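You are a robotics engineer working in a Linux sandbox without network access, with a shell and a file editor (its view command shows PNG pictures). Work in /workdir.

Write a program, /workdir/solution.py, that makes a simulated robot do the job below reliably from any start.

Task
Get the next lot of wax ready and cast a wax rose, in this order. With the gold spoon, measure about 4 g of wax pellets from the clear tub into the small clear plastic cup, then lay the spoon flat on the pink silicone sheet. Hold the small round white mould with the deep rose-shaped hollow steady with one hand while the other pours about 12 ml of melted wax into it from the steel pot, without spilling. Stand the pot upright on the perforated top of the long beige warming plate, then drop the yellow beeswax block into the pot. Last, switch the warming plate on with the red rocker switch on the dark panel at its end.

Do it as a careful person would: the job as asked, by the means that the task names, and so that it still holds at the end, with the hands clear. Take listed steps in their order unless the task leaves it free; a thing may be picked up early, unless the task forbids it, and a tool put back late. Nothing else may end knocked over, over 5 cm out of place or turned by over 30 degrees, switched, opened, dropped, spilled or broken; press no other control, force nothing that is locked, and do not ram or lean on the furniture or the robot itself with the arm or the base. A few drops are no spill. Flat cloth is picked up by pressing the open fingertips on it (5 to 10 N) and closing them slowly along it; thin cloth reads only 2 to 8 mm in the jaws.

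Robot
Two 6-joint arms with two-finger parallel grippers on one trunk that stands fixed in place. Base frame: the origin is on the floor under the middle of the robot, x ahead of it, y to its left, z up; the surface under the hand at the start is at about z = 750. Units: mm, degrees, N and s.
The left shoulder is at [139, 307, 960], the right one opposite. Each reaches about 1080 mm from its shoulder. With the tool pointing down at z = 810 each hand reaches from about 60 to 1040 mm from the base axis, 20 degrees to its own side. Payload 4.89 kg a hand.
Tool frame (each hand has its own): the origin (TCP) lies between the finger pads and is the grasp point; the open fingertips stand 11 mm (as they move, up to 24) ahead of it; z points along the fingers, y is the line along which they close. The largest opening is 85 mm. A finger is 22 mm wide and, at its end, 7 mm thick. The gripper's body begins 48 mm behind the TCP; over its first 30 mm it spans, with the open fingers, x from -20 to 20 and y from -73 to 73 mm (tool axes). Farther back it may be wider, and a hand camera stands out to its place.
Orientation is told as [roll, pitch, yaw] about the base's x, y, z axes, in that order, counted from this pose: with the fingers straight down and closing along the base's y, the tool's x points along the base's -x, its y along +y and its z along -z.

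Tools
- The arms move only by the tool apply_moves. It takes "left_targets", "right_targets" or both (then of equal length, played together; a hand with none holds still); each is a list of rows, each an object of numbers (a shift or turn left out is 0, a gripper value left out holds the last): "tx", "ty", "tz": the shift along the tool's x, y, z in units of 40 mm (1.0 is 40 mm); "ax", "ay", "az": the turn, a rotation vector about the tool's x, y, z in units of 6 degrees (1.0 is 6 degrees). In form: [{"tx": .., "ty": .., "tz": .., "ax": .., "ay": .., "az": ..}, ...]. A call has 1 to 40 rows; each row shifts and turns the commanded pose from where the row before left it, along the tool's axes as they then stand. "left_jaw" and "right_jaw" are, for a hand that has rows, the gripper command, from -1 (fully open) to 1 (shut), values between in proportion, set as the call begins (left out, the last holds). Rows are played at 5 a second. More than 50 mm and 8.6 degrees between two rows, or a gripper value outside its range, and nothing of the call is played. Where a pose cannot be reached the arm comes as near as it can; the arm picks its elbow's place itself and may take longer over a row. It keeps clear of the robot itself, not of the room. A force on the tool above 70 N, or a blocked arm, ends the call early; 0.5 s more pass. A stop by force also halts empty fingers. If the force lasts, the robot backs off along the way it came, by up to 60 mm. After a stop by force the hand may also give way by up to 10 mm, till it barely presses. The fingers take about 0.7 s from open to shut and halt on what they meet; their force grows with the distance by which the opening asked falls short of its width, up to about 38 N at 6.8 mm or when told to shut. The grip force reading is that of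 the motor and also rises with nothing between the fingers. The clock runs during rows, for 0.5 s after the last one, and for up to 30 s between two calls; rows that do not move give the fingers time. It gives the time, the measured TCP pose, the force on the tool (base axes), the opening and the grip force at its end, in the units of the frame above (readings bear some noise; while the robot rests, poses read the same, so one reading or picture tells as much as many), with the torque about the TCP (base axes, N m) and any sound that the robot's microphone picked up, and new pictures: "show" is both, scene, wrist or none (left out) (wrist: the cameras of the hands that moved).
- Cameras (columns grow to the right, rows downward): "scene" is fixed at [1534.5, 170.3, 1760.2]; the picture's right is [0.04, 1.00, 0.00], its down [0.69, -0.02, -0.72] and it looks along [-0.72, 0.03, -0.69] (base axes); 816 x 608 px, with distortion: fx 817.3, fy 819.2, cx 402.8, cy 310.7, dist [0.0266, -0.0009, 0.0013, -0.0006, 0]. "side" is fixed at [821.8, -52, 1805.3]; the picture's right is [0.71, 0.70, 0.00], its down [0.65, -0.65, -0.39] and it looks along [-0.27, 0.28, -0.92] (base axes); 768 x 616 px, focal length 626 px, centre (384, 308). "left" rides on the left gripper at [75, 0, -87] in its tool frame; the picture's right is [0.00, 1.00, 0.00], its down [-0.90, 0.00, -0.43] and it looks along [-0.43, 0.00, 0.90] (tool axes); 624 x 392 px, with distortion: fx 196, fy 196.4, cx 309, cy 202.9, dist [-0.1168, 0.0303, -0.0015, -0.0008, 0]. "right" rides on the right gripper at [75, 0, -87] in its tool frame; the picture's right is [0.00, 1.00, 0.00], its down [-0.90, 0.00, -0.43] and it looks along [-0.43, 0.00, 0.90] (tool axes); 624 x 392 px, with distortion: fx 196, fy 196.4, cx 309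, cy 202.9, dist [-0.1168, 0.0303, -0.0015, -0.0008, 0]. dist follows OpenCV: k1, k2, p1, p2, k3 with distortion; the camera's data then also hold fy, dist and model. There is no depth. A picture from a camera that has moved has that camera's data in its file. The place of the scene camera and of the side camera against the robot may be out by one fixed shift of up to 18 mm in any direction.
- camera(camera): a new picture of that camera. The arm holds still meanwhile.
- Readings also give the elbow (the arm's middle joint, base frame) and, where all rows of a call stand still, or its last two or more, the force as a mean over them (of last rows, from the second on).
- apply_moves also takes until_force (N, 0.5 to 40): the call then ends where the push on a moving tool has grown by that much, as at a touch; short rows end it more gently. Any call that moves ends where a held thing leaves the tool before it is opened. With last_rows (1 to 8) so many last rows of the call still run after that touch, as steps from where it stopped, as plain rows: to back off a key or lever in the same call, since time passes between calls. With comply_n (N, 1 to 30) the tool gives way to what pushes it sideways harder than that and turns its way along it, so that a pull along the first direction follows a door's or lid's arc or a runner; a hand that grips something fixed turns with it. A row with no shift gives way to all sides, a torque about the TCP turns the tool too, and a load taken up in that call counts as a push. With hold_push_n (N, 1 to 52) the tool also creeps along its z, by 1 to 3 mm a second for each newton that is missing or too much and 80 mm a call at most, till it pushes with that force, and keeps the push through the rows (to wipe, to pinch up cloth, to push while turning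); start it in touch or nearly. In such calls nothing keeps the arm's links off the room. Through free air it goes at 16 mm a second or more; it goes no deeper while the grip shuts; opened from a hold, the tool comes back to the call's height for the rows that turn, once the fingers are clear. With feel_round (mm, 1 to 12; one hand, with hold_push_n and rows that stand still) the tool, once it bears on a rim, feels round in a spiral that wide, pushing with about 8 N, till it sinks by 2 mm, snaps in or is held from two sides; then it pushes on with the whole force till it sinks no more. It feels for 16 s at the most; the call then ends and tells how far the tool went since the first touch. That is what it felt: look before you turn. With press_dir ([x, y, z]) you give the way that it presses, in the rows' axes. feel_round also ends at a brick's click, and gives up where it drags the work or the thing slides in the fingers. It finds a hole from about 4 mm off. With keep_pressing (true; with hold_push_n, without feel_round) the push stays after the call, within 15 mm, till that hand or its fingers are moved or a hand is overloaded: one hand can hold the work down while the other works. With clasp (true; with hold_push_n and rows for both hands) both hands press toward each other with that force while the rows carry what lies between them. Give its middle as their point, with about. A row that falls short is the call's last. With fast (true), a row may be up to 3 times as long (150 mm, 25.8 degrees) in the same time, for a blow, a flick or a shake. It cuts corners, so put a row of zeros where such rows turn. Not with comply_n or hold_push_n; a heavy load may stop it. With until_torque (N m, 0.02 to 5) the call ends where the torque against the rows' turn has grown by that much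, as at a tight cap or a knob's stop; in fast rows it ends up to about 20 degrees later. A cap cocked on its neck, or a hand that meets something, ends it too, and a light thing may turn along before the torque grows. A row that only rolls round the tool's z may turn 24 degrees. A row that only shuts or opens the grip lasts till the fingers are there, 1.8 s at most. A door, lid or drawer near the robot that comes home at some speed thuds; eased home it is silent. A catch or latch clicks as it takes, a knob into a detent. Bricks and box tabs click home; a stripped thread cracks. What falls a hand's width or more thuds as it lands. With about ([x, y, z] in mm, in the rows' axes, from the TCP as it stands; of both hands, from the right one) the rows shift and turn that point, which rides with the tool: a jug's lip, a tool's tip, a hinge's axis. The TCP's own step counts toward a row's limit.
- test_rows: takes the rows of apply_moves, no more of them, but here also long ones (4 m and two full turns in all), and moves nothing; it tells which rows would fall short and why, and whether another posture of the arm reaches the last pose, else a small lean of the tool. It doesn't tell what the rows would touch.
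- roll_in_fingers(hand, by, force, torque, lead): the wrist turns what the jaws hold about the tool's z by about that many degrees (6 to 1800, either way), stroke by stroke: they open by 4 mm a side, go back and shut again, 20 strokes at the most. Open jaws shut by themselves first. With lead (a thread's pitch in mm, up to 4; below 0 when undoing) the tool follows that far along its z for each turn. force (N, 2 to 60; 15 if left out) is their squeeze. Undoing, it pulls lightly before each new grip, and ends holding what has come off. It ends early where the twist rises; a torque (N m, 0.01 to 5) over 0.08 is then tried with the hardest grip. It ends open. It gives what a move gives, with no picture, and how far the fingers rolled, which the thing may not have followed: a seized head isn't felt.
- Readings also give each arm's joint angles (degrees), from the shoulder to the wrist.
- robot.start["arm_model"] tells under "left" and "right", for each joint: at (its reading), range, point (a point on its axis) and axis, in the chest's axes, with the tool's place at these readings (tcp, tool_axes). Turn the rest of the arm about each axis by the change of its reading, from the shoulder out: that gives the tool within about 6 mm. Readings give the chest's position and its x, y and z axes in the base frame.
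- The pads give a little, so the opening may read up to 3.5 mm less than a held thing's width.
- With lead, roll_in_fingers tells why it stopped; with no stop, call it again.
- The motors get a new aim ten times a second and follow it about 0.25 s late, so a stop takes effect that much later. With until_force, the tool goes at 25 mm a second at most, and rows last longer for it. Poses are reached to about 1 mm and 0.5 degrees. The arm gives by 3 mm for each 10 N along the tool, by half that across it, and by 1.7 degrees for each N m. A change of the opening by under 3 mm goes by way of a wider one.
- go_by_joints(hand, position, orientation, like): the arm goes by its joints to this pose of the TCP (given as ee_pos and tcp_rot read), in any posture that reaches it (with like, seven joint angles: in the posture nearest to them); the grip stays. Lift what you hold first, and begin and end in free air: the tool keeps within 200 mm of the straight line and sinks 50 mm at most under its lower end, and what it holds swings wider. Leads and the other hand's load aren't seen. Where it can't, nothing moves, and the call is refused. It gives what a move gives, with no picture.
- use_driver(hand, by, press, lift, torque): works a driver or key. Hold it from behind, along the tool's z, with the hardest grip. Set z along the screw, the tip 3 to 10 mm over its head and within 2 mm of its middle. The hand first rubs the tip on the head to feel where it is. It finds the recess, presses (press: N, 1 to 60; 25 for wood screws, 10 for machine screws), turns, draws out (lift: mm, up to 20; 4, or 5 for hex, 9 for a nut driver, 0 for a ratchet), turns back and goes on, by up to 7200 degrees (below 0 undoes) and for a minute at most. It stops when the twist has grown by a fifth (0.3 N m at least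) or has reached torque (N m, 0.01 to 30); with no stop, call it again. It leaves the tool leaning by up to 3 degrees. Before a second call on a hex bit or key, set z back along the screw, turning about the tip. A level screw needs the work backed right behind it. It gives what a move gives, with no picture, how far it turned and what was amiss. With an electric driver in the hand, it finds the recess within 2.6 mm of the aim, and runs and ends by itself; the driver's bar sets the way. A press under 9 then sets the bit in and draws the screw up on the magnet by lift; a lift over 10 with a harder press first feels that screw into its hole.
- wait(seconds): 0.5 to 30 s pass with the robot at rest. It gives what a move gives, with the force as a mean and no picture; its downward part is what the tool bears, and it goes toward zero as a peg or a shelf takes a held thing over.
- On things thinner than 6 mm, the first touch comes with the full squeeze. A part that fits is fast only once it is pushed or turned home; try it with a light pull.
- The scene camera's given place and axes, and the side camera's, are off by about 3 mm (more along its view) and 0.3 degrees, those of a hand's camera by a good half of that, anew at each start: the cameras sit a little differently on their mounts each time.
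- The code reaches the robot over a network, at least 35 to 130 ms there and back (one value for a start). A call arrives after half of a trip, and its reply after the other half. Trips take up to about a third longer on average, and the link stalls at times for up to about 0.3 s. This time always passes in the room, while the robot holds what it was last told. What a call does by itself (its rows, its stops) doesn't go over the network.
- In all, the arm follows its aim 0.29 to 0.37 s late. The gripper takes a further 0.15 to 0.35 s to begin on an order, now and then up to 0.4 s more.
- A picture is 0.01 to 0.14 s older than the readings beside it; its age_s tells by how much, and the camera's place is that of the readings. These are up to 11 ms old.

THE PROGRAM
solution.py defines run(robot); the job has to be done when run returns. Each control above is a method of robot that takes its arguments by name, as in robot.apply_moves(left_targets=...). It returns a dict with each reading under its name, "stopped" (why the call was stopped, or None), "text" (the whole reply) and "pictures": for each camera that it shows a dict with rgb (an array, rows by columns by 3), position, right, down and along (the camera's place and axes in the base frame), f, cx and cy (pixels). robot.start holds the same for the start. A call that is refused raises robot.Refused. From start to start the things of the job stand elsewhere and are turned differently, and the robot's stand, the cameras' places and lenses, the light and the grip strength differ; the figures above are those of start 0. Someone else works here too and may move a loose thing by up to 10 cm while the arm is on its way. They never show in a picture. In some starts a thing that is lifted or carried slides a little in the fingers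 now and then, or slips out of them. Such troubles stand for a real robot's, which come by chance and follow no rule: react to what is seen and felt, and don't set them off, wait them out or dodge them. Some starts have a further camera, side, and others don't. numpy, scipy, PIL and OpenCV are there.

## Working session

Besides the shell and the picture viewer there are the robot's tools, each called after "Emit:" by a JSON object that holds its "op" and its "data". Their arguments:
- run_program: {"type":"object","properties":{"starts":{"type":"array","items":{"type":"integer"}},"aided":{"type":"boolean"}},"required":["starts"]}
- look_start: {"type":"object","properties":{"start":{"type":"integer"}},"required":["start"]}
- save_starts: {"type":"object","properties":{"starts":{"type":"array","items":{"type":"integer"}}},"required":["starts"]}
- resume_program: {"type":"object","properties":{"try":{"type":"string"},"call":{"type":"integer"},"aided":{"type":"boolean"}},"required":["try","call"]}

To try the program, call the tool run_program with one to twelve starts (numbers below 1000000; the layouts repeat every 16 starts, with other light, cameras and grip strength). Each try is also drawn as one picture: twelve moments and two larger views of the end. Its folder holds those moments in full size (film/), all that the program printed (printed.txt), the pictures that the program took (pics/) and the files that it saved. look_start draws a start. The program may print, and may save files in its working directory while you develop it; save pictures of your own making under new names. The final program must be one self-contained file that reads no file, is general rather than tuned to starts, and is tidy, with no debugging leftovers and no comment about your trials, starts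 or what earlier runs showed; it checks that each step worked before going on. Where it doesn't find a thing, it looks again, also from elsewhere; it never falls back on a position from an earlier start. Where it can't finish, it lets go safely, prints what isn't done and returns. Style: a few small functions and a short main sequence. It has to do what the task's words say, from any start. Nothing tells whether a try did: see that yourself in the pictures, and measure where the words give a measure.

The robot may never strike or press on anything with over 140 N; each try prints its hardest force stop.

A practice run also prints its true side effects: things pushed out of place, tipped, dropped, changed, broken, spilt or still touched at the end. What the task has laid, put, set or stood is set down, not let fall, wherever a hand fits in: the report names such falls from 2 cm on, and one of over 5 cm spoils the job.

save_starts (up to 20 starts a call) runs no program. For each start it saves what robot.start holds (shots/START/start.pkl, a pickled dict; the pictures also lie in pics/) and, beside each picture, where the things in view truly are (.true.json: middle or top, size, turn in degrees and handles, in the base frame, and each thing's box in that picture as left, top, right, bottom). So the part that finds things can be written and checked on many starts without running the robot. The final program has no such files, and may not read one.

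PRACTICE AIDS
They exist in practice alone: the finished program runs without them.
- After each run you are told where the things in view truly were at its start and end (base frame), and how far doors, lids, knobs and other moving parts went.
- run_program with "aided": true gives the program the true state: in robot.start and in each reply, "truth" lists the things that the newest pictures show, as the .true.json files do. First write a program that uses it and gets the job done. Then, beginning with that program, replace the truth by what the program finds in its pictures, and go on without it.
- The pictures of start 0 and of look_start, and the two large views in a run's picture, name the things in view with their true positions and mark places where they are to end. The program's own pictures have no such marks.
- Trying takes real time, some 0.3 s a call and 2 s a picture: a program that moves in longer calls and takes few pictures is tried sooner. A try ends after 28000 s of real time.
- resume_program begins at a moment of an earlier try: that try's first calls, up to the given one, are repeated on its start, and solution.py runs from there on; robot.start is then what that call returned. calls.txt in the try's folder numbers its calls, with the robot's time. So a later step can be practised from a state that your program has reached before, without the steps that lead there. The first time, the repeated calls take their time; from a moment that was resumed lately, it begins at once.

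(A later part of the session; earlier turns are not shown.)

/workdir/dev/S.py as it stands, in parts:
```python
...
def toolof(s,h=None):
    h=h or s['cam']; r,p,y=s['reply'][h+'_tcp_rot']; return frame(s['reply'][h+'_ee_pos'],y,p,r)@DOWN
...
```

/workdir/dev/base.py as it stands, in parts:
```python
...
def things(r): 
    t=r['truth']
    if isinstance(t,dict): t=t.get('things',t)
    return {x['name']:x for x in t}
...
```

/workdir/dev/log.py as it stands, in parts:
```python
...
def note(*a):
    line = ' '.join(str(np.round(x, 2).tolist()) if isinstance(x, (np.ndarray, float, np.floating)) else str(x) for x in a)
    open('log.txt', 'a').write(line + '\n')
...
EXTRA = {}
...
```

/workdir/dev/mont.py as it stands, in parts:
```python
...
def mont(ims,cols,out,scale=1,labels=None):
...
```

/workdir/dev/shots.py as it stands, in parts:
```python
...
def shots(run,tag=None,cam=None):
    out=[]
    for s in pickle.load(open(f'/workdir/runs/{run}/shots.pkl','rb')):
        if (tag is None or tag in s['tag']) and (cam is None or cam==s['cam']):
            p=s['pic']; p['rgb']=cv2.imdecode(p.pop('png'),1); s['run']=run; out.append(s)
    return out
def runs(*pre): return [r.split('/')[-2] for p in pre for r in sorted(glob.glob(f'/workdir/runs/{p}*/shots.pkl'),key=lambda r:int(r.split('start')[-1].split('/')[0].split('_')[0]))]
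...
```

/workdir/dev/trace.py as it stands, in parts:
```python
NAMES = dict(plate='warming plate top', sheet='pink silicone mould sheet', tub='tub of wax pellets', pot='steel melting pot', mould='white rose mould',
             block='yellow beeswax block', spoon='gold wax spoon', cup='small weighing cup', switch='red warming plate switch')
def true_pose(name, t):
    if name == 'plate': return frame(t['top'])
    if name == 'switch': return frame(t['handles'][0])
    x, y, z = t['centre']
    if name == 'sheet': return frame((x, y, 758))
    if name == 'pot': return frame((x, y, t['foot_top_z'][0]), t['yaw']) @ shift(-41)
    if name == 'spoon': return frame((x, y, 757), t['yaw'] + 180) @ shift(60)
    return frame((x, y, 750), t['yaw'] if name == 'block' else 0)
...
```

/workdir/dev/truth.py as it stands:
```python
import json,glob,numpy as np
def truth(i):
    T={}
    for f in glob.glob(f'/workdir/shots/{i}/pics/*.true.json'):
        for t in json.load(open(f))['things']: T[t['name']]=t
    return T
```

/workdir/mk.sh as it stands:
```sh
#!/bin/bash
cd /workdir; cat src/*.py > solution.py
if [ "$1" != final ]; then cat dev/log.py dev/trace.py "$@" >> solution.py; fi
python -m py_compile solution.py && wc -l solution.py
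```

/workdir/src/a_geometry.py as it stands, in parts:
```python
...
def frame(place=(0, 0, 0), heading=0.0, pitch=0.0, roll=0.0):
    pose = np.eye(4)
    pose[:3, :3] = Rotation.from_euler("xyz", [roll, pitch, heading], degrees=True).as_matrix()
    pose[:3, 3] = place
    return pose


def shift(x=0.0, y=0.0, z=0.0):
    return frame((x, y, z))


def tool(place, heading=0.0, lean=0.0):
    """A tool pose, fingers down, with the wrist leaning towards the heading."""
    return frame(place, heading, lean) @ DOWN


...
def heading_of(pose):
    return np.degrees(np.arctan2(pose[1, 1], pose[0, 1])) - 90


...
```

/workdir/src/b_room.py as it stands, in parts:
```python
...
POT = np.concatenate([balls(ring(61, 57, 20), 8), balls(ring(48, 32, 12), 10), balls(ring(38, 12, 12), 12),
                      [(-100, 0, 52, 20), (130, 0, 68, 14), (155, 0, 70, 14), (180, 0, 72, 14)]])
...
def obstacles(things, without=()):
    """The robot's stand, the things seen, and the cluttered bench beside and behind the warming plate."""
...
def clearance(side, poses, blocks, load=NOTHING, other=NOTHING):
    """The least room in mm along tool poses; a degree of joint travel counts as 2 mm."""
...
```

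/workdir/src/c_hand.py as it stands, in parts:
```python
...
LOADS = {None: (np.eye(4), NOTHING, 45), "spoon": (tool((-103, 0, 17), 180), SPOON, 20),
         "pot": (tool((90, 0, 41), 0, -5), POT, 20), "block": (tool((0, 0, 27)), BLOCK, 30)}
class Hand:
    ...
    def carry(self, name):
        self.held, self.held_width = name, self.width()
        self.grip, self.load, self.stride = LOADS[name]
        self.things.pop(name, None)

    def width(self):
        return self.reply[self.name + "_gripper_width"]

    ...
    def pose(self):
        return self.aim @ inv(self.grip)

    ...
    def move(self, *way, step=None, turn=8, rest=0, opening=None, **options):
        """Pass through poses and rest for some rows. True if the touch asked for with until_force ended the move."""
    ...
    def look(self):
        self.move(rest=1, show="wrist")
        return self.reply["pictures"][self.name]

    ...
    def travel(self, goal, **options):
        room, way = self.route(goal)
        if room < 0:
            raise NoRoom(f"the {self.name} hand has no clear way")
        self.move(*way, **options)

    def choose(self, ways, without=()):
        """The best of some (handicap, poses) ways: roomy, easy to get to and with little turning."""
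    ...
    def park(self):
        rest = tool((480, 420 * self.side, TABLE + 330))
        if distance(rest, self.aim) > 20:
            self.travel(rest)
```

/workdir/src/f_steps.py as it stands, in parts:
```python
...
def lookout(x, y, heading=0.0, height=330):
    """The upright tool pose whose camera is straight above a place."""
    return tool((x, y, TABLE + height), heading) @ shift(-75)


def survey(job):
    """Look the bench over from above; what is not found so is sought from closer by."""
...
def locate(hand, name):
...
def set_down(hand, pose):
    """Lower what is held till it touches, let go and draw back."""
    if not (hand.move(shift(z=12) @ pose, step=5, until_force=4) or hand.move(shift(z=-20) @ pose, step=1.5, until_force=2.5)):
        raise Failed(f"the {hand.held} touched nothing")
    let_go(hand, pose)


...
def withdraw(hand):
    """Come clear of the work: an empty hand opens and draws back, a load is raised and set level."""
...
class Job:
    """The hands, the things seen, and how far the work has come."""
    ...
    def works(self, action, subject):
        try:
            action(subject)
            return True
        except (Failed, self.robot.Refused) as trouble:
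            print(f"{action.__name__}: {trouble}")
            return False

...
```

```bash
cd /workdir; for s in 32 37 43 35 33; do echo == $s; grep -n "cast_rose" runs/013_start$s/log.txt | grep " r " | cut -c1-200 | head -32; done
```

```text
== 32
172:121 331.9 attempt/works/cast_rose/take_pot/pick_up/approach/travel r 18 [499.7, -150.2, 863.3] [-0.2, 29.8, -91.0] F [0.0, -1.0, 0.0] w 52.3 0.1 
173:122 332.8 attempt/works/cast_rose/take_pot/pick_up/approach/locate/search/look r 1 [499.8, -150.5, 863.3] [-0.1, 29.8, -91.0] F [0.3, -0.1, -0.1] w 52.3 0.1 
175:123 336.7 attempt/works/cast_rose/take_pot/pick_up r 4 [499.9, -136.5, 820.5] [0.0, 29.9, -89.9] F [-0.1, -0.5, 0.2] w 52.3 0.0 
176:124 338.4 attempt/works/cast_rose/take_pot/pick_up r 3 [499.5, -122.4, 799.0] [0.0, 29.9, -89.9] F [-0.1, -0.2, 0.1] w 52.3 0.0 
177:125 340.9 attempt/works/cast_rose/take_pot/pick_up r 6 [499.5, -122.6, 799.0] [0.0, 29.9, -89.9] F [0.3, 0.0, 0.9] w 36.5 41.7 
178:126 342.6 attempt/works/cast_rose/take_pot/pick_up r 5 [500.1, -122.8, 845.1] [0.0, 29.7, -89.9] F [-0.3, -0.8, -2.7] w 36.5 41.8 
179:127 343.5 attempt/works/cast_rose/take_pot/pot_sag/look r 1 [501.0, -123.3, 844.7] [0.2, 29.9, -89.8] F [0.6, 0.5, -1.9] w 36.5 41.3 
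181:128 345.2 attempt/works/cast_rose/take_pot r 2 [500.7, -126.6, 843.4] [0.1, 33.3, -89.9] F [0.6, -0.7, -2.4] w 36.5 41.8 
182:129 347.6 attempt/works/cast_rose/hold_mould/travel r 6 [523.8, -172.3, 843.1] [0.0, 33.3, -69.6] F [0.2, -0.1, -2.7] w 36.5 42.2 
191:136 363.5 attempt/works/cast_rose/pour_once r 1 [524.3, -178.6, 842.8] [-0.2, 33.4, -69.8] F [0.1, -0.4, -1.8] w 36.5 41.4 
192:137 364.4 attempt/works/cast_rose/pour_once/pot_sag/look r 1 [524.4, -178.6, 842.3] [-0.4, 33.4, -69.9] F [0.1, 0.2, -2.6] w 36.5 41.9 
194:138 369.0 attempt/works/cast_rose/pour_once r 16 [595.1, -152.7, 846.3] [-47.4, 24.4, -93.9] F [0.0, 0.6, -2.2] w 36.5 42.0 
195:139 369.9 attempt/works/cast_rose/pour_once/pot_sag/look r 1 [595.1, -152.9, 846.4] [-47.4, 24.4, -93.8] F [-0.8, -0.6, -2.4] w 36.5 41.4 
197:140 371.2 attempt/works/cast_rose/pour_once r 1 [596.2, -152.2, 845.7] [-47.4, 24.4, -93.8] F [-0.7, 0.2, -2.3] w 36.5 41.7 
198:141 378.3 attempt/works/cast_rose/pour_once r 32 [599.4, -152.3, 848.5] [-55.0, 20.3, -95.8] F [-4.3, -5.1, -0.7] w 30.0 41.5 
199:142 380.4 attempt/works/cast_rose/pour_once r 7 [593.2, -154.1, 846.0] [-48.7, 23.1, -93.1] F [-8.6, -7.9, 1.4] w 30.0 41.8 
200:143 384.1 attempt/works/cast_rose/pour_once r 15 [524.8, -177.4, 843.9] [0.3, 34.2, -70.0] F [1.1, -0.4, 3.6] w 5.1 38.5 
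207:149 401.5 attempt/works/cast_rose/take_pot/pick_up/approach/travel r 7 [535.2, -208.9, 859.4] [0.1, 30.3, -70.1] F [-0.1, -0.3, 0.3] w 51.8 0.1 
208:150 402.4 attempt/works/cast_rose/take_pot/pick_up/approach/locate/search/look r 1 [535.2, -209.2, 859.9] [0.2, 30.1, -70.1] F [0.2, 1.5, 0.0] w 51.8 0.0 
210:151 408.6 attempt/works/cast_rose/take_pot/pick_up/approach/travel r 14 [414.4, -221.0, 859.3] [0.0, 30.3, -148.2] F [0.5, 0.7, 0.2] w 51.8 0.1 
211:152 409.5 attempt/works/cast_rose/take_pot/pick_up/approach/locate/search/look r 1 [414.4, -221.1, 859.3] [0.0, 30.3, -148.2] F [-0.1, -0.6, -0.6] w 51.8 0.0 
213:153 413.2 attempt/works/cast_rose/take_pot/pick_up r 4 [438.0, -209.5, 819.9] [0.0, 30.2, -147.7] F [0.2, -0.4, -0.6] w 51.8 0.0 
214:154 414.9 attempt/works/cast_rose/take_pot/pick_up r 3 [448.2, -201.8, 797.9] [0.0, 30.2, -147.7] F [0.1, 0.0, -0.4] w 51.8 0.0 
215:155 417.4 attempt/works/cast_rose/take_pot/pick_up r 6 [448.2, -201.9, 797.9] [0.0, 30.2, -147.7] F [-0.2, 1.1, 0.3] w 36.3 40.6 
216:156 419.1 attempt/works/cast_rose/take_pot/pick_up r 5 [447.8, -201.4, 844.2] [0.0, 30.0, -147.7] F [-0.5, -0.6, -1.4] w 36.3 41.2 
217:157 420.0 attempt/works/cast_rose/take_pot/pot_sag/look r 1 [447.8, -201.4, 843.8] [0.0, 30.1, -147.7] F [-0.3, 0.9, -0.8] w 36.3 40.2 
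219:158 421.5 attempt/works/cast_rose/take_pot r 1 [447.6, -201.3, 841.3] [-0.1, 32.0, -147.8] F [0.0, 0.7, -0.7] w 36.3 41.1 
220:159 428.6 attempt/works/cast_rose/hold_mould/travel r 29 [569.4, -206.1, 840.3] [-0.1, 31.7, -50.0] F [-0.3, 0.1, -1.3] w 36.3 40.5 
229:166 444.0 attempt/works/cast_rose/pour_once r 1 [570.7, -205.6, 839.9] [-0.1, 31.7, -50.0] F [0.1, 0.9, -1.2] w 36.3 40.1 
230:167 444.9 attempt/works/cast_rose/pour_once/pot_sag/look r 1 [570.8, -205.7, 840.0] [-0.1, 31.7, -50.0] F [-0.4, -0.8, -1.0] w 36.3 40.8 
232:168 449.3 attempt/works/cast_rose/pour_once r 16 [626.6, -155.8, 844.0] [-46.8, 23.2, -72.5] F [0.4, -0.4, -1.8] w 36.3 41.3 
233:169 450.2 attempt/works/cast_rose/pour_once/pot_sag/look r 1 [626.7, -155.9, 844.3] [-46.7, 23.2, -72.5] F [-0.2, -0.2, -2.2] w 36.3 40.5 
== 37
153:109 270.7 attempt/works/cast_rose/take_pot/pick_up/approach/travel r 18 [499.9, -154.6, 861.1] [-0.1, 29.9, -90.0] F [-1.2, -0.6, 0.4] w 52.2 0.2 
154:110 271.6 attempt/works/cast_rose/take_pot/pick_up/approach/locate/search/look r 1 [499.6, -154.2, 860.7] [-0.1, 29.9, -89.9] F [-0.3, -0.3, -0.7] w 52.2 0.0 
156:111 275.2 attempt/works/cast_rose/take_pot/pick_up r 4 [500.8, -133.5, 820.9] [-0.1, 29.9, -89.9] F [0.0, -0.4, 0.3] w 51.9 0.0 
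157:112 276.9 attempt/works/cast_rose/take_pot/pick_up r 3 [501.3, -121.9, 798.9] [-0.1, 29.9, -89.9] F [-0.6, 0.4, 0.0] w 51.9 0.2 
158:113 279.4 attempt/works/cast_rose/take_pot/pick_up r 6 [501.3, -121.9, 798.9] [-0.2, 29.9, -90.2] F [-0.1, 0.6, 0.3] w 36.8 29.4 
159:114 281.1 attempt/works/cast_rose/take_pot/pick_up r 5 [500.9, -120.9, 844.8] [0.0, 29.9, -90.1] F [0.8, 0.1, -2.3] w 36.4 27.8 
160:115 282.0 attempt/works/cast_rose/take_pot/pot_sag/look r 1 [500.9, -120.9, 844.6] [0.0, 29.9, -90.1] F [-0.1, -0.1, -1.8] w 36.4 27.8 
162:116 283.5 attempt/works/cast_rose/take_pot r 1 [501.6, -124.3, 842.4] [0.3, 32.9, -89.9] F [-0.8, -0.3, -2.2] w 36.4 27.6 
163:117 293.8 attempt/works/cast_rose/hold_mould/travel r 40 [369.1, -386.1, 1061.5] [0.6, 32.8, -33.9] F [-0.2, -0.4, -2.9] w 35.8 25.9 
164:118 297.3 attempt/works/cast_rose/hold_mould/travel r 14 [359.2, -403.4, 841.3] [0.3, 32.8, -30.2] F [0.0, 0.0, -1.3] w 36.1 25.7 ['the right upper arm leant on something, up to 5 N']
173:125 313.9 attempt/works/cast_rose/pour_once r 1 [359.0, -403.3, 840.9] [0.3, 32.8, -30.2] F [-0.2, 0.5, -2.7] w 36.1 25.9 
174:126 314.8 attempt/works/cast_rose/pour_once/pot_sag/look r 1 [359.0, -403.3, 840.9] [0.3, 32.8, -30.2] F [0.1, 0.1, -2.1] w 36.1 26.3 
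176:127 319.8 attempt/works/cast_rose/pour_once r 18 [400.6, -335.1, 844.7] [-44.0, 30.8, -55.5] F [0.2, 0.1, -1.8] w 36.1 25.7 
177:128 320.7 attempt/works/cast_rose/pour_once/pot_sag/look r 1 [400.6, -335.1, 844.8] [-43.9, 30.8, -55.4] F [0.3, 0.1, -1.6] w 36.1 26.3 
179:129 322.2 attempt/works/cast_rose/pour_once r 1 [400.2, -336.5, 845.4] [-43.9, 30.8, -55.4] F [-0.1, 0.4, -3.0] w 36.1 26.1 
180:130 329.4 attempt/works/cast_rose/pour_once r 32 [402.8, -332.4, 848.6] [-50.9, 27.8, -58.8] F [-0.3, -0.6, -1.7] w 36.1 26.2 
181:131 331.4 attempt/works/cast_rose/pour_once r 7 [401.1, -336.2, 845.6] [-43.9, 30.6, -55.4] F [0.2, 0.3, -3.0] w 36.1 26.2 
182:132 335.2 attempt/works/cast_rose/pour_once r 15 [362.2, -401.4, 841.6] [6.5, 39.0, -25.2] F [0.0, -1.0, -2.6] w 36.1 26.1 
186:134 337.1 attempt/works/cast_rose/pour_once r 1 [362.1, -402.2, 840.9] [6.5, 39.0, -25.2] F [0.0, -0.1, -1.8] w 36.1 25.5 
187:135 338.1 attempt/works/cast_rose/pour_once/pot_sag/look r 1 [362.1, -402.2, 840.9] [6.5, 39.0, -25.2] F [-0.1, 0.4, -2.1] w 36.1 26.0 
189:136 343.1 attempt/works/cast_rose/pour_once r 16 [401.0, -336.1, 845.7] [-43.9, 30.9, -55.6] F [-0.1, 0.1, -1.1] w 26.1 21.9 
190:137 344.0 attempt/works/cast_rose/pour_once/pot_sag/look r 1 [401.0, -336.1, 845.7] [-43.9, 30.9, -55.6] F [-0.4, 0.5, -1.8] w 26.1 22.5 
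192:138 345.5 attempt/works/cast_rose/pour_once r 1 [401.0, -336.1, 845.7] [-43.9, 30.9, -55.6] F [0.8, 0.9, -1.8] w 26.1 22.4 
193:139 353.4 attempt/works/cast_rose/pour_once r 36 [403.3, -330.2, 850.4] [-53.3, 26.4, -59.9] F [0.1, -0.9, -1.6] w 26.1 21.7 
194:140 355.7 attempt/works/cast_rose/pour_once r 8 [400.8, -336.4, 845.4] [-44.0, 30.8, -55.4] F [0.6, -0.9, -1.4] w 26.1 22.0 
195:141 359.4 attempt/works/cast_rose/pour_once r 15 [362.6, -402.2, 841.5] [6.8, 38.7, -25.0] F [-0.1, -0.1, -1.3] w 26.1 21.1 
== 43
123:88 232.0 attempt/works/cast_rose/take_pot/pick_up/approach/travel r 27 [383.1, 11.7, 859.9] [-0.1, 30.1, 163.9] F [0.7, 0.3, 0.0] w 52.1 0.1 
124:89 232.9 attempt/works/cast_rose/take_pot/pick_up/approach/locate/search/look r 1 [383.0, 11.5, 860.0] [-0.2, 30.1, 163.9] F [0.5, 0.0, 0.1] w 52.1 0.1 
126:90 236.9 attempt/works/cast_rose/take_pot/pick_up r 4 [408.5, 4.9, 820.9] [-0.1, 30.1, 163.0] F [0.2, -0.1, -0.6] w 52.1 0.0 
127:91 238.6 attempt/works/cast_rose/take_pot/pick_up r 3 [420.4, 0.5, 799.1] [-0.2, 30.1, 163.0] F [0.3, -1.2, -0.3] w 52.1 0.0 
128:92 240.9 attempt/works/cast_rose/take_pot/pick_up r 6 [420.5, 0.7, 799.1] [-0.1, 30.1, 163.0] F [-1.0, -0.7, 0.1] w 36.7 33.5 
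129:93 242.6 attempt/works/cast_rose/take_pot/pick_up r 5 [420.6, 1.3, 844.9] [-0.1, 29.8, 163.0] F [0.5, 0.6, -1.6] w 36.1 29.7 
130:94 243.5 attempt/works/cast_rose/take_pot/pot_sag/look r 1 [420.6, 1.4, 844.8] [-0.1, 29.9, 163.0] F [0.8, -0.4, -1.0] w 36.1 29.6 
132:95 245.4 attempt/works/cast_rose/take_pot r 3 [413.2, 2.9, 844.8] [-0.4, 37.6, 162.9] F [0.9, -0.5, -0.8] w 36.1 29.8 
133:96 256.7 attempt/works/cast_rose/hold_mould/travel r 40 [468.8, -261.5, 874.3] [-0.9, 37.7, -4.9] F [-0.3, 0.7, -2.3] w 36.1 29.6 
134:97 259.4 attempt/works/cast_rose/hold_mould/travel r 10 [431.2, -355.0, 844.1] [-0.5, 37.5, -39.9] F [-0.3, -0.4, -1.9] w 36.1 29.5 
143:104 275.8 attempt/works/cast_rose/pour_once r 1 [435.4, -359.8, 843.6] [-0.4, 37.5, -39.9] F [-0.2, 0.5, -2.4] w 36.1 29.2 
144:105 276.7 attempt/works/cast_rose/pour_once/pot_sag/look r 1 [435.3, -359.7, 843.5] [-0.4, 37.5, -39.9] F [0.6, -0.3, -1.1] w 36.1 29.6 
146:106 281.3 attempt/works/cast_rose/pour_once r 16 [485.9, -301.5, 847.0] [-48.7, 26.8, -67.4] F [0.2, 0.1, -2.6] w 36.1 21.0 
147:107 282.4 attempt/works/cast_rose/pour_once/pot_sag/look r 1 [486.0, -301.8, 847.1] [-48.7, 26.8, -67.4] F [-0.2, -0.3, -1.1] w 35.9 15.8 
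149:108 283.9 attempt/works/cast_rose/pour_once r 1 [486.0, -301.8, 847.1] [-48.7, 26.8, -67.4] F [0.3, -0.5, -2.6] w 35.9 15.6 
150:109 291.0 attempt/works/cast_rose/pour_once r 32 [486.5, -298.7, 850.3] [-55.6, 23.2, -69.8] F [0.2, -0.2, -2.5] w 35.1 14.9 
151:110 293.1 attempt/works/cast_rose/pour_once r 7 [484.9, -301.5, 846.6] [-48.8, 26.3, -67.3] F [0.0, 0.5, -1.0] w 35.1 15.3 
152:111 296.8 attempt/works/cast_rose/pour_once r 15 [434.9, -360.8, 842.8] [-0.5, 37.2, -40.3] F [0.5, 0.4, -2.6] w 35.1 15.1 
156:113 298.8 attempt/works/cast_rose/pour_once r 1 [435.0, -360.8, 842.8] [-0.5, 37.2, -40.3] F [-0.9, -0.1, -2.3] w 35.1 14.9 
157:114 299.7 attempt/works/cast_rose/pour_once/pot_sag/look r 1 [435.0, -360.8, 842.8] [-0.5, 37.2, -40.3] F [0.5, -0.2, -2.0] w 35.1 15.2 
159:115 304.2 attempt/works/cast_rose/pour_once r 16 [484.8, -302.1, 846.8] [-49.2, 26.7, -67.5] F [-0.2, -0.9, 1.4] w 35.5 15.3 
160:116 305.1 attempt/works/cast_rose/pour_once/pot_sag/look r 1 [484.8, -302.0, 846.7] [-49.1, 26.8, -67.4] F [-0.9, 0.7, 0.0] w 35.5 14.9 
162:117 306.4 attempt/works/cast_rose/pour_once r 1 [484.8, -302.1, 846.7] [-49.1, 26.8, -67.4] F [0.3, 1.0, 0.2] w 35.1 15.0 
163:118 314.4 attempt/works/cast_rose/pour_once r 36 [488.7, -296.5, 851.3] [-57.8, 22.3, -71.2] F [-0.1, 0.0, 0.7] w 35.1 13.4 
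164:119 316.7 attempt/works/cast_rose/pour_once r 8 [484.4, -301.8, 847.1] [-49.1, 26.3, -67.5] F [-0.6, 0.0, -1.8] w 35.1 13.2 
165:120 320.4 attempt/works/cast_rose/pour_once r 15 [435.1, -361.2, 841.4] [-0.3, 37.1, -40.5] F [0.5, -1.3, -2.2] w 35.1 13.8 
169:122 322.4 attempt/works/cast_rose/pour_once r 1 [434.9, -361.1, 841.4] [-0.4, 37.2, -40.4] F [0.6, -1.1, -2.4] w 35.1 13.1 
170:123 323.3 attempt/works/cast_rose/pour_once/pot_sag/look r 1 [434.9, -361.1, 841.4] [-0.4, 37.2, -40.4] F [-0.9, 0.1, -1.6] w 35.1 13.2 
172:124 327.8 attempt/works/cast_rose/pour_once r 16 [483.8, -301.2, 846.6] [-48.7, 26.7, -67.3] F [0.2, 0.1, -3.0] w 35.1 13.3 
173:125 328.7 attempt/works/cast_rose/pour_once/pot_sag/look r 1 [483.7, -301.3, 846.5] [-48.6, 26.6, -67.3] F [-0.3, -0.1, -0.7] w 35.1 13.1 
175:126 330.2 attempt/works/cast_rose/pour_once r 1 [483.7, -301.3, 846.5] [-48.6, 26.6, -67.3] F [-0.6, -0.7, -0.4] w 35.1 13.3 
176:127 338.9 attempt/works/cast_rose/pour_once r 40 [489.7, -296.0, 852.6] [-60.0, 21.1, -72.1] F [0.9, -0.8, 0.6] w 35.1 13.0 
== 35
124:89 255.7 attempt/works/cast_rose/take_pot/pick_up/approach/travel r 19 [544.1, -118.4, 857.1] [0.1, 30.2, -96.1] F [0.9, -0.7, 0.0] w 52.1 0.1 
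125:90 256.7 attempt/works/cast_rose/take_pot/pick_up/approach/locate/search/look r 1 [544.2, -118.6, 857.1] [0.1, 30.2, -96.1] F [-0.4, 0.4, -0.4] w 52.1 0.0 
127:91 260.6 attempt/works/cast_rose/take_pot/pick_up r 4 [546.9, -96.9, 819.8] [0.0, 30.0, -96.1] F [0.0, 0.3, -0.1] w 52.1 0.0 
128:92 262.3 attempt/works/cast_rose/take_pot/pick_up r 3 [547.6, -84.9, 799.1] [-0.1, 30.0, -96.1] F [0.2, 0.7, -0.4] w 52.1 0.1 
129:93 264.9 attempt/works/cast_rose/take_pot/pick_up r 6 [547.6, -84.9, 799.2] [0.0, 30.1, -96.0] F [-1.1, 1.3, 0.5] w 36.4 26.9 
130:94 266.7 attempt/works/cast_rose/take_pot/pick_up r 5 [547.4, -84.9, 844.7] [-0.1, 29.8, -96.1] F [0.3, 1.2, -2.1] w 37.1 26.9 
131:95 267.7 attempt/works/cast_rose/take_pot/pot_sag/look r 1 [547.4, -84.9, 844.8] [0.0, 29.8, -96.1] F [0.4, 0.6, -2.5] w 37.1 26.8 
133:96 269.7 attempt/works/cast_rose/take_pot r 3 [546.2, -94.5, 854.8] [0.1, 38.5, -96.0] F [0.0, 0.7, -2.3] w 37.1 27.0 
134:97 278.4 attempt/works/cast_rose/hold_mould/travel r 36 [449.2, -434.1, 854.6] [0.3, 38.4, -29.7] F [-0.4, -0.2, -2.2] w 37.1 26.9 
143:104 295.9 attempt/works/cast_rose/pour_once r 1 [446.8, -434.2, 854.2] [0.2, 38.7, -29.7] F [0.7, 0.0, -2.8] w 37.1 26.3 
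144:105 296.9 attempt/works/cast_rose/pour_once/pot_sag/look r 1 [447.1, -433.9, 853.8] [0.2, 38.7, -29.7] F [0.3, 0.5, -1.6] w 37.1 26.9 
146:106 301.4 attempt/works/cast_rose/pour_once r 16 [490.4, -361.3, 854.9] [-49.3, 27.7, -58.6] F [0.0, 0.7, -2.1] w 37.1 27.4 
147:107 302.4 attempt/works/cast_rose/pour_once/pot_sag/look r 1 [490.4, -361.3, 854.9] [-49.3, 27.7, -58.6] F [-0.2, 0.0, -2.6] w 37.1 26.8 
149:108 304.1 attempt/works/cast_rose/pour_once r 1 [490.8, -360.4, 854.4] [-49.3, 27.7, -58.6] F [0.1, -0.3, -1.8] w 37.1 26.6 
150:109 311.2 attempt/works/cast_rose/pour_once r 32 [492.2, -354.7, 857.1] [-55.7, 24.2, -61.2] F [-0.5, 0.5, -1.6] w 37.1 27.3 
151:110 313.4 attempt/works/cast_rose/pour_once r 7 [489.9, -360.3, 855.0] [-49.2, 27.3, -58.3] F [0.2, 0.8, -2.8] w 37.1 26.4 
152:111 317.2 attempt/works/cast_rose/pour_once r 15 [446.7, -433.3, 854.7] [0.1, 38.6, -30.1] F [0.8, 0.1, -1.7] w 37.1 26.8 
156:113 319.4 attempt/works/cast_rose/pour_once r 1 [446.7, -433.4, 854.8] [0.1, 38.6, -30.1] F [0.8, 0.6, -1.8] w 37.1 26.9 
157:114 320.3 attempt/works/cast_rose/pour_once/pot_sag/look r 1 [446.7, -433.4, 854.8] [0.1, 38.6, -30.1] F [0.7, 0.6, -2.3] w 37.1 26.5 
159:115 325.0 attempt/works/cast_rose/pour_once r 16 [489.9, -360.1, 854.8] [-48.9, 27.5, -58.3] F [-0.8, 0.7, -1.4] w 37.1 26.1 
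160:116 326.0 attempt/works/cast_rose/pour_once/pot_sag/look r 1 [489.8, -360.1, 854.7] [-48.9, 27.6, -58.4] F [-0.7, 0.1, -2.1] w 37.1 26.5 
162:117 327.6 attempt/works/cast_rose/pour_once r 1 [489.8, -360.1, 854.8] [-48.9, 27.6, -58.4] F [0.1, 0.6, -1.7] w 37.1 27.1 
163:118 335.6 attempt/works/cast_rose/pour_once r 36 [492.7, -354.2, 858.3] [-58.0, 23.2, -62.3] F [-0.4, -0.4, -2.6] w 37.1 26.3 
164:119 338.0 attempt/works/cast_rose/pour_once r 8 [489.4, -359.6, 855.6] [-49.1, 27.3, -58.5] F [0.3, 0.5, -1.9] w 37.1 26.7 
165:120 341.8 attempt/works/cast_rose/pour_once r 15 [446.9, -433.4, 854.5] [-0.4, 38.6, -30.3] F [-0.4, -0.1, -2.2] w 37.1 27.2 
169:122 343.9 attempt/works/cast_rose/pour_once r 1 [446.9, -434.2, 854.0] [0.1, 38.9, -30.1] F [-0.7, -0.1, -2.7] w 37.1 27.1 
170:123 344.9 attempt/works/cast_rose/pour_once/pot_sag/look r 1 [446.9, -434.3, 854.0] [0.1, 38.9, -30.0] F [0.5, -0.1, -2.1] w 37.1 26.6 
172:124 349.4 attempt/works/cast_rose/pour_once r 16 [489.8, -359.8, 855.2] [-48.8, 27.5, -58.2] F [0.2, -0.1, -2.8] w 37.1 27.0 
173:125 350.4 attempt/works/cast_rose/pour_once/pot_sag/look r 1 [489.9, -359.8, 855.1] [-48.9, 27.6, -58.2] F [0.4, -0.2, -1.8] w 37.1 27.0 
175:126 352.0 attempt/works/cast_rose/pour_once r 1 [489.9, -359.8, 855.1] [-48.9, 27.6, -58.2] F [0.4, -0.1, -1.8] w 37.1 26.8 
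176:127 360.8 attempt/works/cast_rose/pour_once r 40 [492.7, -352.6, 860.0] [-60.1, 21.8, -63.0] F [-0.4, -0.2, -1.4] w 37.1 26.8 
177:128 363.4 attempt/works/cast_rose/pour_once r 9 [489.1, -359.1, 856.0] [-49.1, 27.3, -58.3] F [0.8, 1.2, -1.5] w 37.1 26.7 
== 33
117:85 238.9 attempt/works/cast_rose/take_pot/pick_up/approach/travel r 18 [463.9, -152.2, 862.8] [0.2, 30.0, -90.0] F [0.8, -0.3, 0.5] w 52.4 0.0 
118:86 239.9 attempt/works/cast_rose/take_pot/pick_up/approach/locate/search/look r 1 [464.0, -151.7, 862.0] [0.3, 30.0, -89.9] F [0.7, 0.4, -0.1] w 52.4 0.0 
120:87 243.8 attempt/works/cast_rose/take_pot/pick_up r 4 [468.3, -128.8, 822.2] [0.3, 29.9, -90.4] F [0.4, -0.7, 0.9] w 52.4 0.0 
121:88 245.6 attempt/works/cast_rose/take_pot/pick_up r 3 [469.9, -113.5, 800.1] [0.3, 30.0, -90.4] F [-0.2, 0.1, 0.0] w 52.4 0.1 
122:89 248.0 attempt/works/cast_rose/take_pot/pick_up r 6 [470.2, -113.0, 800.2] [0.0, 29.9, -90.6] F [1.0, -0.8, 0.1] w 36.5 42.2 
123:90 249.8 attempt/works/cast_rose/take_pot/pick_up r 5 [469.6, -114.2, 845.2] [-0.1, 29.9, -90.6] F [-0.4, 0.0, -1.4] w 36.5 42.7 
124:91 250.8 attempt/works/cast_rose/take_pot/pot_sag/look r 1 [469.7, -114.0, 845.3] [-0.1, 29.9, -90.6] F [0.2, -0.8, -2.1] w 36.5 43.2 
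126:92 252.4 attempt/works/cast_rose/take_pot r 1 [469.9, -115.1, 844.8] [-0.1, 29.9, -90.6] F [-0.2, -0.6, -2.7] w 36.5 42.9 
127:93 261.0 attempt/works/cast_rose/hold_mould/travel r 34 [625.0, -451.5, 841.7] [-0.1, 30.1, -29.9] F [0.8, -0.1, -2.0] w 36.5 42.6 
136:100 278.8 attempt/works/cast_rose/pour_once r 1 [628.7, -453.2, 843.3] [0.1, 30.2, -29.8] F [-0.7, 0.0, -2.2] w 36.5 42.4 
137:101 279.8 attempt/works/cast_rose/pour_once/pot_sag/look r 1 [628.9, -453.2, 843.5] [0.1, 30.1, -29.8] F [-1.1, -0.7, -1.8] w 36.5 43.0 
139:102 284.3 attempt/works/cast_rose/pour_once r 16 [666.9, -385.1, 848.8] [-46.3, 21.6, -51.1] F [0.0, 0.1, -2.4] w 36.5 43.0 
140:103 285.3 attempt/works/cast_rose/pour_once/pot_sag/look r 1 [666.9, -385.1, 848.9] [-46.2, 21.7, -51.1] F [-0.7, 0.3, -2.2] w 36.5 42.8 
142:104 286.8 attempt/works/cast_rose/pour_once r 1 [667.3, -386.9, 848.2] [-46.2, 21.7, -51.1] F [-0.4, -0.7, -2.1] w 36.5 42.8 
143:105 294.0 attempt/works/cast_rose/pour_once r 32 [670.3, -381.5, 851.4] [-52.8, 19.3, -53.5] F [0.3, -0.7, -2.0] w 36.5 42.4 
144:106 296.3 attempt/works/cast_rose/pour_once r 7 [668.2, -386.3, 848.5] [-46.2, 21.9, -51.2] F [-1.5, 0.1, -2.4] w 36.5 42.8 
145:107 300.0 attempt/works/cast_rose/pour_once r 15 [628.2, -454.5, 843.5] [0.3, 30.0, -29.8] F [-0.1, 0.7, -1.3] w 36.5 42.9 
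149:109 302.2 attempt/works/cast_rose/pour_once r 1 [629.3, -454.2, 843.6] [0.1, 30.0, -29.9] F [-0.6, -0.2, -2.4] w 36.5 42.7 
150:110 303.2 attempt/works/cast_rose/pour_once/pot_sag/look r 1 [629.4, -454.2, 843.6] [0.1, 30.0, -29.9] F [-0.5, 0.1, -1.8] w 36.5 43.2 
152:111 307.9 attempt/works/cast_rose/pour_once r 16 [665.8, -386.9, 847.4] [-45.9, 21.8, -51.1] F [0.5, -0.7, -2.5] w 36.5 42.9 
153:112 308.9 attempt/works/cast_rose/pour_once/pot_sag/look r 1 [665.8, -387.0, 847.4] [-45.9, 21.8, -51.1] F [0.2, 0.3, -1.8] w 36.5 42.9 
155:113 310.4 attempt/works/cast_rose/pour_once r 1 [666.7, -386.9, 846.9] [-45.9, 21.8, -51.1] F [-0.1, 0.3, -1.4] w 36.5 42.2 
156:114 318.4 attempt/works/cast_rose/pour_once r 36 [671.0, -381.3, 853.0] [-55.2, 18.3, -54.4] F [-0.3, 0.2, -2.6] w 36.5 43.3 
157:115 320.8 attempt/works/cast_rose/pour_once r 8 [668.4, -385.7, 847.6] [-46.3, 21.8, -51.3] F [0.1, 0.5, -2.5] w 36.5 42.2 
158:116 324.6 attempt/works/cast_rose/pour_once r 15 [628.3, -453.8, 844.8] [0.1, 30.0, -29.9] F [-0.4, 0.8, -2.0] w 36.5 42.8 
162:118 326.8 attempt/works/cast_rose/pour_once r 1 [628.2, -453.8, 844.1] [0.1, 30.0, -29.9] F [-0.2, -0.1, -2.3] w 36.5 43.0 
163:119 327.8 attempt/works/cast_rose/pour_once/pot_sag/look r 1 [628.2, -453.8, 844.1] [0.1, 30.0, -29.9] F [-0.3, 0.5, -2.1] w 36.5 42.7 
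165:120 332.2 attempt/works/cast_rose/pour_once r 16 [667.1, -388.1, 847.4] [-46.4, 21.7, -51.4] F [0.3, -1.1, -1.3] w 36.5 43.0 
166:121 333.2 attempt/works/cast_rose/pour_once/pot_sag/look r 1 [667.1, -388.1, 847.4] [-46.3, 21.7, -51.4] F [0.4, 0.3, -1.5] w 36.5 42.6 
168:122 334.7 attempt/works/cast_rose/pour_once r 1 [667.6, -386.8, 847.2] [-46.3, 21.7, -51.4] F [0.6, 0.0, -2.2] w 36.5 43.0 
169:123 343.3 attempt/works/cast_rose/pour_once r 39 [672.2, -381.5, 853.6] [-57.1, 17.7, -55.0] F [0.3, 0.2, -1.7] w 36.5 42.4 
170:124 345.9 attempt/works/cast_rose/pour_once r 9 [668.5, -387.2, 848.4] [-45.8, 21.8, -51.1] F [0.2, 0.4, -2.5] w 36.5 42.6 
```

```bash
cd /workdir; cat > /tmp/a.py <<'E'
import sys; sys.path.insert(0,'/workdir')
from dev.D import *
S=shots('013_start33',cam='right')
a=[s for s in S if 'take_pot/pick_up' in s['tag']][0]; b=[s for s in S if 'pot_sag' in s['tag']][0]
L=shots('013_start33',tag='wax_cast')[0]; c=[s for s in S if 'survey' in s['tag']][0]
mont([bgr(a),bgr(b),bgr(L),bgr(c)],2,'/tmp/m.png',1.2)
E
python /tmp/a.py
```

```text
(no output)
```

View /tmp/m.png

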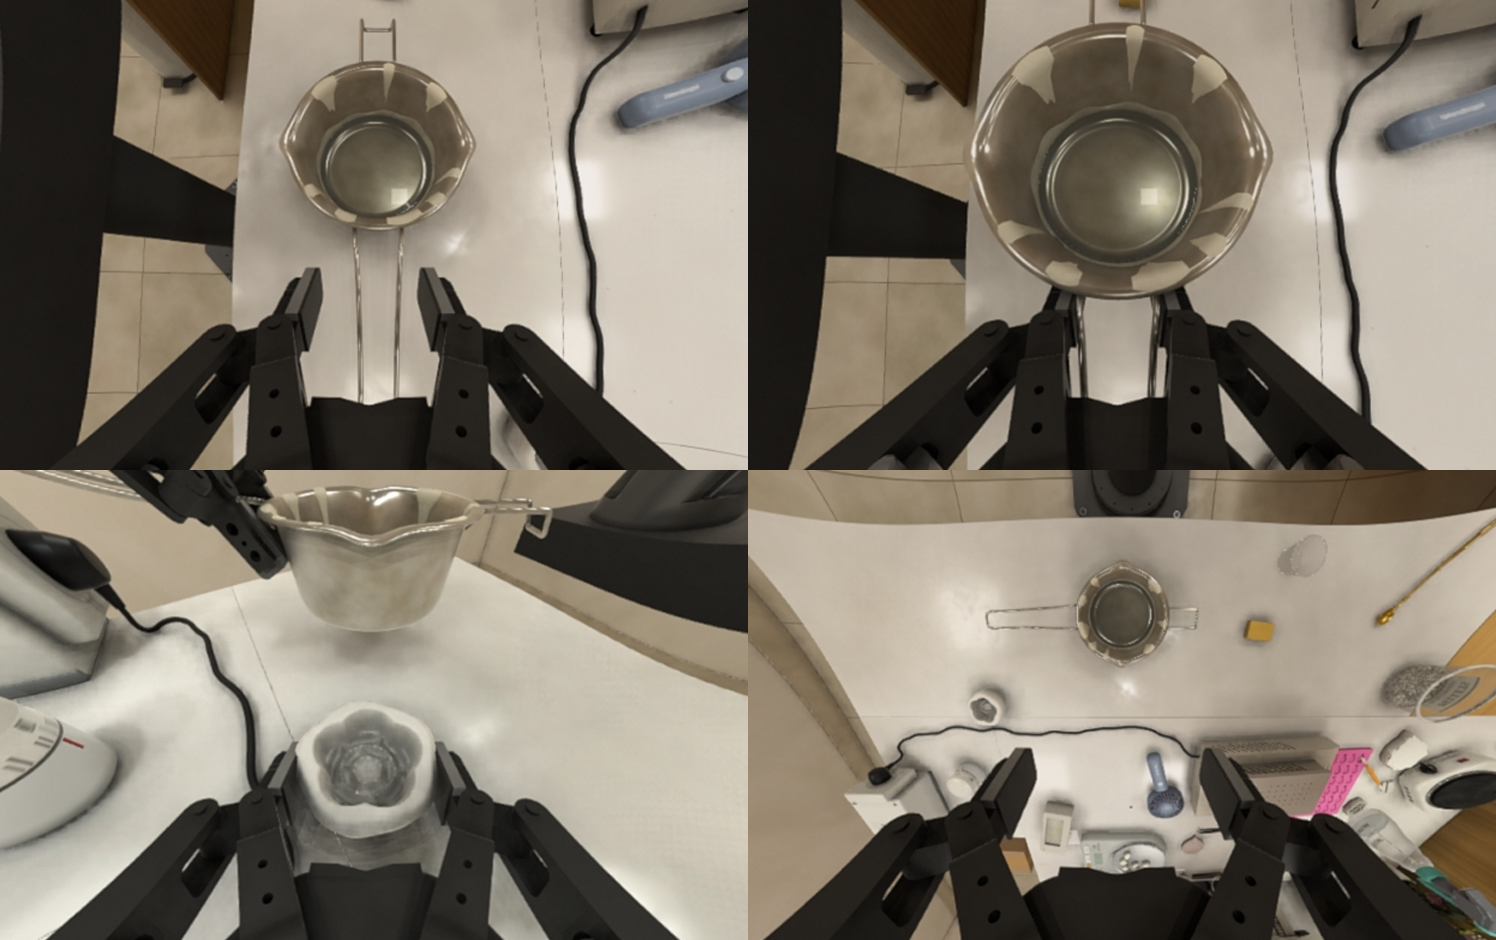

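```bash
cd /workdir; cat > /tmp/a.py <<'E'
import sys; sys.path.insert(0,'/workdir')
from dev.D import *
S=shots('013_start32',cam='right')
b=[s for s in S if 'pot_sag' in s['tag']]
for s in b[:3]: print(s['truth'].get(NAMES['pot']))
print([s for s in S if 'survey' in s['tag']][0]['truth'].get(NAMES['pot']))
for r in runs('013'):
    out=[]
    for s in shots(r,tag='spoonful'):
        t=s['truth'].get(NAMES['spoon'])
        if t: 
            c=(inv(toolof(s))@np.r_[t['centre'],1])[:3]; out.append((s['t'],c))
    ev=[(round(t),(c-p).round(1).tolist()) for (t0,p),(t,c) in zip(out,out[1:]) if norm(c-p)>1.6]
    print(r,round(out[0][0]),round(out[-1][0]),out[0][1],ev)
E
python /tmp/a.py
```

```text
{'name': 'steel melting pot', 'centre': [501.0, -92.0, 832.0], 'size': [307.0, 148.0, 76.0], 'yaw': -90.0, 'tilt': 4, 'foot_top_z': [783.0, 881.0], 'handles': [[501.0, -189.0, 870.0]]}
{'name': 'steel melting pot', 'centre': [513.0, -148.0, 832.0], 'size': [307.0, 148.0, 76.0], 'yaw': -70.0, 'tilt': 1, 'foot_top_z': [792.0, 871.0], 'handles': [[548.0, -241.0, 864.0]]}
{'name': 'steel melting pot', 'centre': [577.0, -125.0, 838.0], 'size': [307.0, 148.0, 76.0], 'yaw': -70.0, 'tilt': 42, 'foot_top_z': [760.0, 916.0], 'handles': [[631.0, -211.0, 862.0]]}
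{'name': 'steel melting pot', 'centre': [500.0, -90.0, 788.0], 'size': [307.0, 148.0, 76.0], 'yaw': -90.0, 'tilt': 0, 'foot_top_z': [750.0, 826.0], 'handles': [[500.0, -190.0, 819.0]]}
013_start12 57 250 [45.   0.5 21.4] [(155, [-0.9, -0.4, 1.9])]
013_start32 55 310 [46.2  0.3 21. ] [(198, [0.1, 0.8, -3.7]), (236, [-0.4, -1.0, -1.8])]
013_start33 59 218 [44.3  0.  22.1] []
013_start34 64 274 [47.7  0.7 21.2] []
013_start35 57 233 [44.3 -0.1 21.3] [(65, [-1.1, -0.0, 2.5])]
013_start37 54 249 [41.9  0.4 21.3] []
013_start38 56 318 [42.6 -0.4 21.2] [(253, [-0.6, 0.2, 1.5])]
013_start39 58 269 [44.7  0.1 21.5] [(86, [-0.9, 0.6, 2.0]), (126, [-0.7, -0.0, 1.7]), (214, [0.2, -0.4, 1.7]), (239, [-0.8, 0.8, 1.6])]
013_start40 58 224 [42.4  0.5 21.3] []
013_start41 52 210 [42.7  0.3 21.2] []
013_start42 72 212 [42.9  0.5 21.1] [(108, [-0.1, -0.2, 2.0])]
013_start43 58 208 [41.7 -0.6 21.6] []
```

```bash
cd /workdir; cat > /tmp/a.py <<'E'
import sys; sys.path.insert(0,'/workdir')
from dev.D import *
for r in runs('013'):
    out=[]
    for s in shots(r,tag='spoonful'):
        t=s['truth'].get(NAMES['spoon'])
        if t: 
            c=(inv(toolof(s))@np.r_[t['centre'],1])[:3]; out.append((s['t'],c[2],(LOADS['spoon'][0]@inv(s['grip']))[2,3],s['reply']['left_grip_force']))
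    print(r[4:],round(out[0][3]),' '.join('%d:%.0f/%.0f'%o[:3] for o in out[::2]))
E
python /tmp/a.py
```

```text
start12 19 57:21/0 74:21/-2 93:22/-2 110:21/-1 129:23/-5 147:23/-8 166:26/-15 183:25/-18 197:26/-18 211:27/-18 230:27/-25 250:27/-25
start32 39 55:21/0 72:22/-6 92:22/-6 111:22/-6 141:22/-5 159:22/-6 180:22/-6 198:20/-16 218:21/-14 236:19/-17 257:19/-17 275:19/-25 295:18/-30 310:18/-34
start33 39 59:22/0 76:22/-1 86:22/-1 113:22/-1 132:21/-3 152:22/-0 171:22/-3 190:22/-0 204:22/-3
start34 29 64:21/0 80:20/-6 99:21/-6 116:21/-4 136:20/-4 153:20/-4 172:20/-4 189:21/-4 201:20/-4 215:20/-2 231:21/-1 248:21/-1 262:21/-1
start35 24 57:21/0 75:24/-10 97:24/-10 116:24/-10 137:23/-10 156:23/-11 177:24/-10 196:23/-16 217:24/-18 232:24/-18
start37 27 54:21/0 70:21/1 87:21/1 102:22/1 120:23/1 135:23/-11 152:23/-12 168:23/-11 185:23/-11 200:23/-14 213:23/-15 230:23/-15 248:24/-23
start38 28 55:21/0 74:21/-3 95:23/-3 114:24/-7 135:23/-11 154:23/-12 175:24/-12 193:24/-18 214:24/-19 232:25/-21 263:25/-28 282:25/-28 303:26/-27 318:26/-28
start39 24 58:22/0 74:22/-2 96:23/-2 115:23/-7 136:24/-7 155:25/-13 175:25/-18 194:26/-16 207:26/-16 221:28/-16 239:29/-23 258:28/-36
start40 35 57:21/0 82:22/0 101:22/0 117:22/0 135:22/-0 151:22/-0 170:22/-0 186:22/-0 204:22/-1 224:22/-1
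start41 28 52:21/0 68:22/-1 88:21/-1 105:21/-2 124:23/-5 141:24/-5 160:24/-9 178:24/-8 197:24/-9 209:24/-9
start42 31 72:21/0 88:22/-0 108:23/-0 123:23/-7 140:23/-7 154:24/-15 171:25/-16 186:24/-19 203:24/-19 211:25/-27
start43 30 57:22/0 74:23/-8 96:23/-8 112:23/-9 129:22/-9 144:23/-15 161:23/-15 177:24/-16 195:24/-17 208:24/-20
```

```bash
cd /workdir; cat > dev/exp1.py <<'E'

# ======== grip experiment
VARIANTS = {'A40': (tool((75.5,0,52.6),0,40), 52, None, (1,-1)), 'A40soft': (tool((75.5,0,52.6),0,40), 52, 2.5, (1,-1)),
            'F': (tool((71,0,39),0,22), 56, None, (1,-1)), 'E': (tool((90,0,41),0,5), 52, None, (1,-1)),
            'C': (frame(heading=45) @ tool((58.7,0,54.1),0,27) @ frame(heading=90), 36, None, (-1,)),
            'S': (tool((77,0,59),0,38), 52, None, (1,-1))}
def true_pot(hand):
    hand.look(); t = PROXY.truth.get(NAMES['pot'])
    if t: note('>> truth', EXTRA.get('v'), PROXY.job.right.reply['time_s'], 'tilt', t['tilt'], 'c', (inv(hand.tool() @ inv(hand.grip)) @ np.r_[t['centre'],1])[:3].round(0), 'h', (inv(hand.tool() @ inv(hand.grip)) @ np.r_[t['handles'][0],1])[:3].round(0), 'w', hand.width(), hand.reply['right_grip_force'])
    return t
def one_variant(job, name):
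    hand = job.right; grip, opening, soft, spouts = VARIANTS[name]; EXTRA['v'] = name
    LOADS['pot'] = (grip, POT, 20)
    P = job.things['pot']; G = P @ grip
    way = hand.choose([(0, [G @ shift(z=-80), G @ shift(z=-25), G])], ('pot',))
    hand.travel(way[0], opening=opening)
    hand.move(way[1], step=20); hand.move(way[2], step=10, until_force=6)
    hand.move(rest=6, opening=0 if soft is None else 38.5 - soft - 2.5)
    hand.carry('pot'); w0 = hand.width()
    try:
        true_pot(hand)
        hand.move(shift(z=35) @ hand.pose(), step=10); t = true_pot(hand)
        def tilted(Q, s, a): return Q @ shift(0, 40*s, 0) @ frame(roll=-s*a) @ shift(0, -40*s, 0)
        ways = [(abs(h)/10 + norm(d)/10, [tilted(shift(*d, 35) @ P @ frame(heading=h), s, a) for a in (0, 20, 40)]) for s in spouts for h in (0,-20,20,-45,45,-80,80) for d in ((0,0),(40,0),(-40,0),(0,-50))]
        way = hand.choose(ways); hand.travel(way[0], turn=5)
        for k in range(4):
            hand.move(way[1], way[2], step=12, turn=3, rest=15); t = true_pot(hand)
            hand.move(way[1], way[0], step=12, turn=3, rest=5); t = true_pot(hand)
            if t and t['tilt'] > 30: break
        hand.travel(shift(z=35) @ P, turn=5)
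    except Failed: pass
    if hand.held: set_down(hand, P)
    else: withdraw(hand)
    hand.travel(lookout(*P[:2,3], 0, 300)); hand.look(); t = PROXY.truth.get(NAMES['pot']); note('>> end', name, t and t['tilt'])
    job.things['pot'] = true_pose('pot', t)
def real_run(robot):
    job = Job(robot); survey(job); job.left.park(); locate(job.right, 'pot'); t = PROXY.truth.get(NAMES['pot'])
    if t: job.things['pot'] = true_pose('pot', t)
    names = list(VARIANTS); k = START % len(names)
    for name in names[k:] + names[:k]:
        try: one_variant(job, name)
        except Failed:
            if job.right.held: job.works(put_aside, job.right)
            job.works(withdraw, job.right)
E
cat > /tmp/a.py <<'E'
import sys; sys.path.insert(0,'/workdir')
from dev.D import *
from truth import truth
exec(open('/workdir/dev/exp1.py').read().split('def true_pot')[0])
for i in range(16):
    T=truth(i); things={n:true_pose(n,T[NAMES[n]]) for n in NAMES if NAMES[n] in T and n!='switch'}
    P=things['pot']; B=obstacles(things,('pot',))
    print(i,P[:2,3],round(heading_of(P)),{n:round(clearance(-1,[P@g@shift(z=-80),P@g],B)) for n,(g,*_) in VARIANTS.items()})
E
python /tmp/a.py; ./mk.sh dev/exp1.py
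```

```text
0 [500. -49.] -90 {'A40': 65, 'A40soft': 65, 'F': 61, 'E': 70, 'C': 31, 'S': 65}
1 [470. -42.] -90 {'A40': 58, 'A40soft': 58, 'F': 68, 'E': 71, 'C': 60, 'S': 59}
2 [ 384.7 -166.6] -262 {'A40': 22, 'A40soft': 22, 'F': 42, 'E': 68, 'C': 47, 'S': 24}
3 [557.3 -11.2] -96 {'A40': 67, 'A40soft': 67, 'F': 69, 'E': 70, 'C': 47, 'S': 67}
4 [566.   -3.3] -97 {'A40': 68, 'A40soft': 68, 'F': 69, 'E': 70, 'C': 44, 'S': 68}
5 [500. -49.] -90 {'A40': 65, 'A40soft': 65, 'F': 69, 'E': 70, 'C': 63, 'S': 65}
6 [546. -38.] -180 {'A40': 54, 'A40soft': 54, 'F': 54, 'E': 52, 'C': 58, 'S': 55}
7 [500.   39.6] -182 {'A40': 55, 'A40soft': 55, 'F': 65, 'E': 69, 'C': 64, 'S': 55}
8 [550. -49.] -90 {'A40': 65, 'A40soft': 65, 'F': 68, 'E': 70, 'C': 63, 'S': 65}
9 [ 615.7 -274.3] -249 {'A40': 16, 'A40soft': 16, 'F': 54, 'E': 68, 'C': 46, 'S': 20}
10 [521.9 -15.9] -266 {'A40': 36, 'A40soft': 36, 'F': 51, 'E': 67, 'C': 52, 'S': 38}
11 [488.2 -21. ] -197 {'A40': 45, 'A40soft': 45, 'F': 61, 'E': 68, 'C': 51, 'S': 47}
12 [456.7 -32.3] -21 {'A40': 62, 'A40soft': 62, 'F': 64, 'E': 68, 'C': 65, 'S': 62}
13 [466.2 -65.7] -19 {'A40': 62, 'A40soft': 62, 'F': 64, 'E': 69, 'C': 66, 'S': 62}
14 [ 471.9 -180.6] -80 {'A40': 62, 'A40soft': 62, 'F': 64, 'E': 65, 'C': 64, 'S': 62}
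15 [416.8 -54.9] -36 {'A40': 61, 'A40soft': 61, 'F': 65, 'E': 69, 'C': 65, 'S': 61}
1120 solution.py
```

```bash
cd /workdir; sed -i "s/'S': (tool((77,0,59),0,38)/'S': (tool((77.5,0,54.5),0,47)/" dev/exp1.py; ./mk.sh dev/exp1.py
```

```text
1120 solution.py
```

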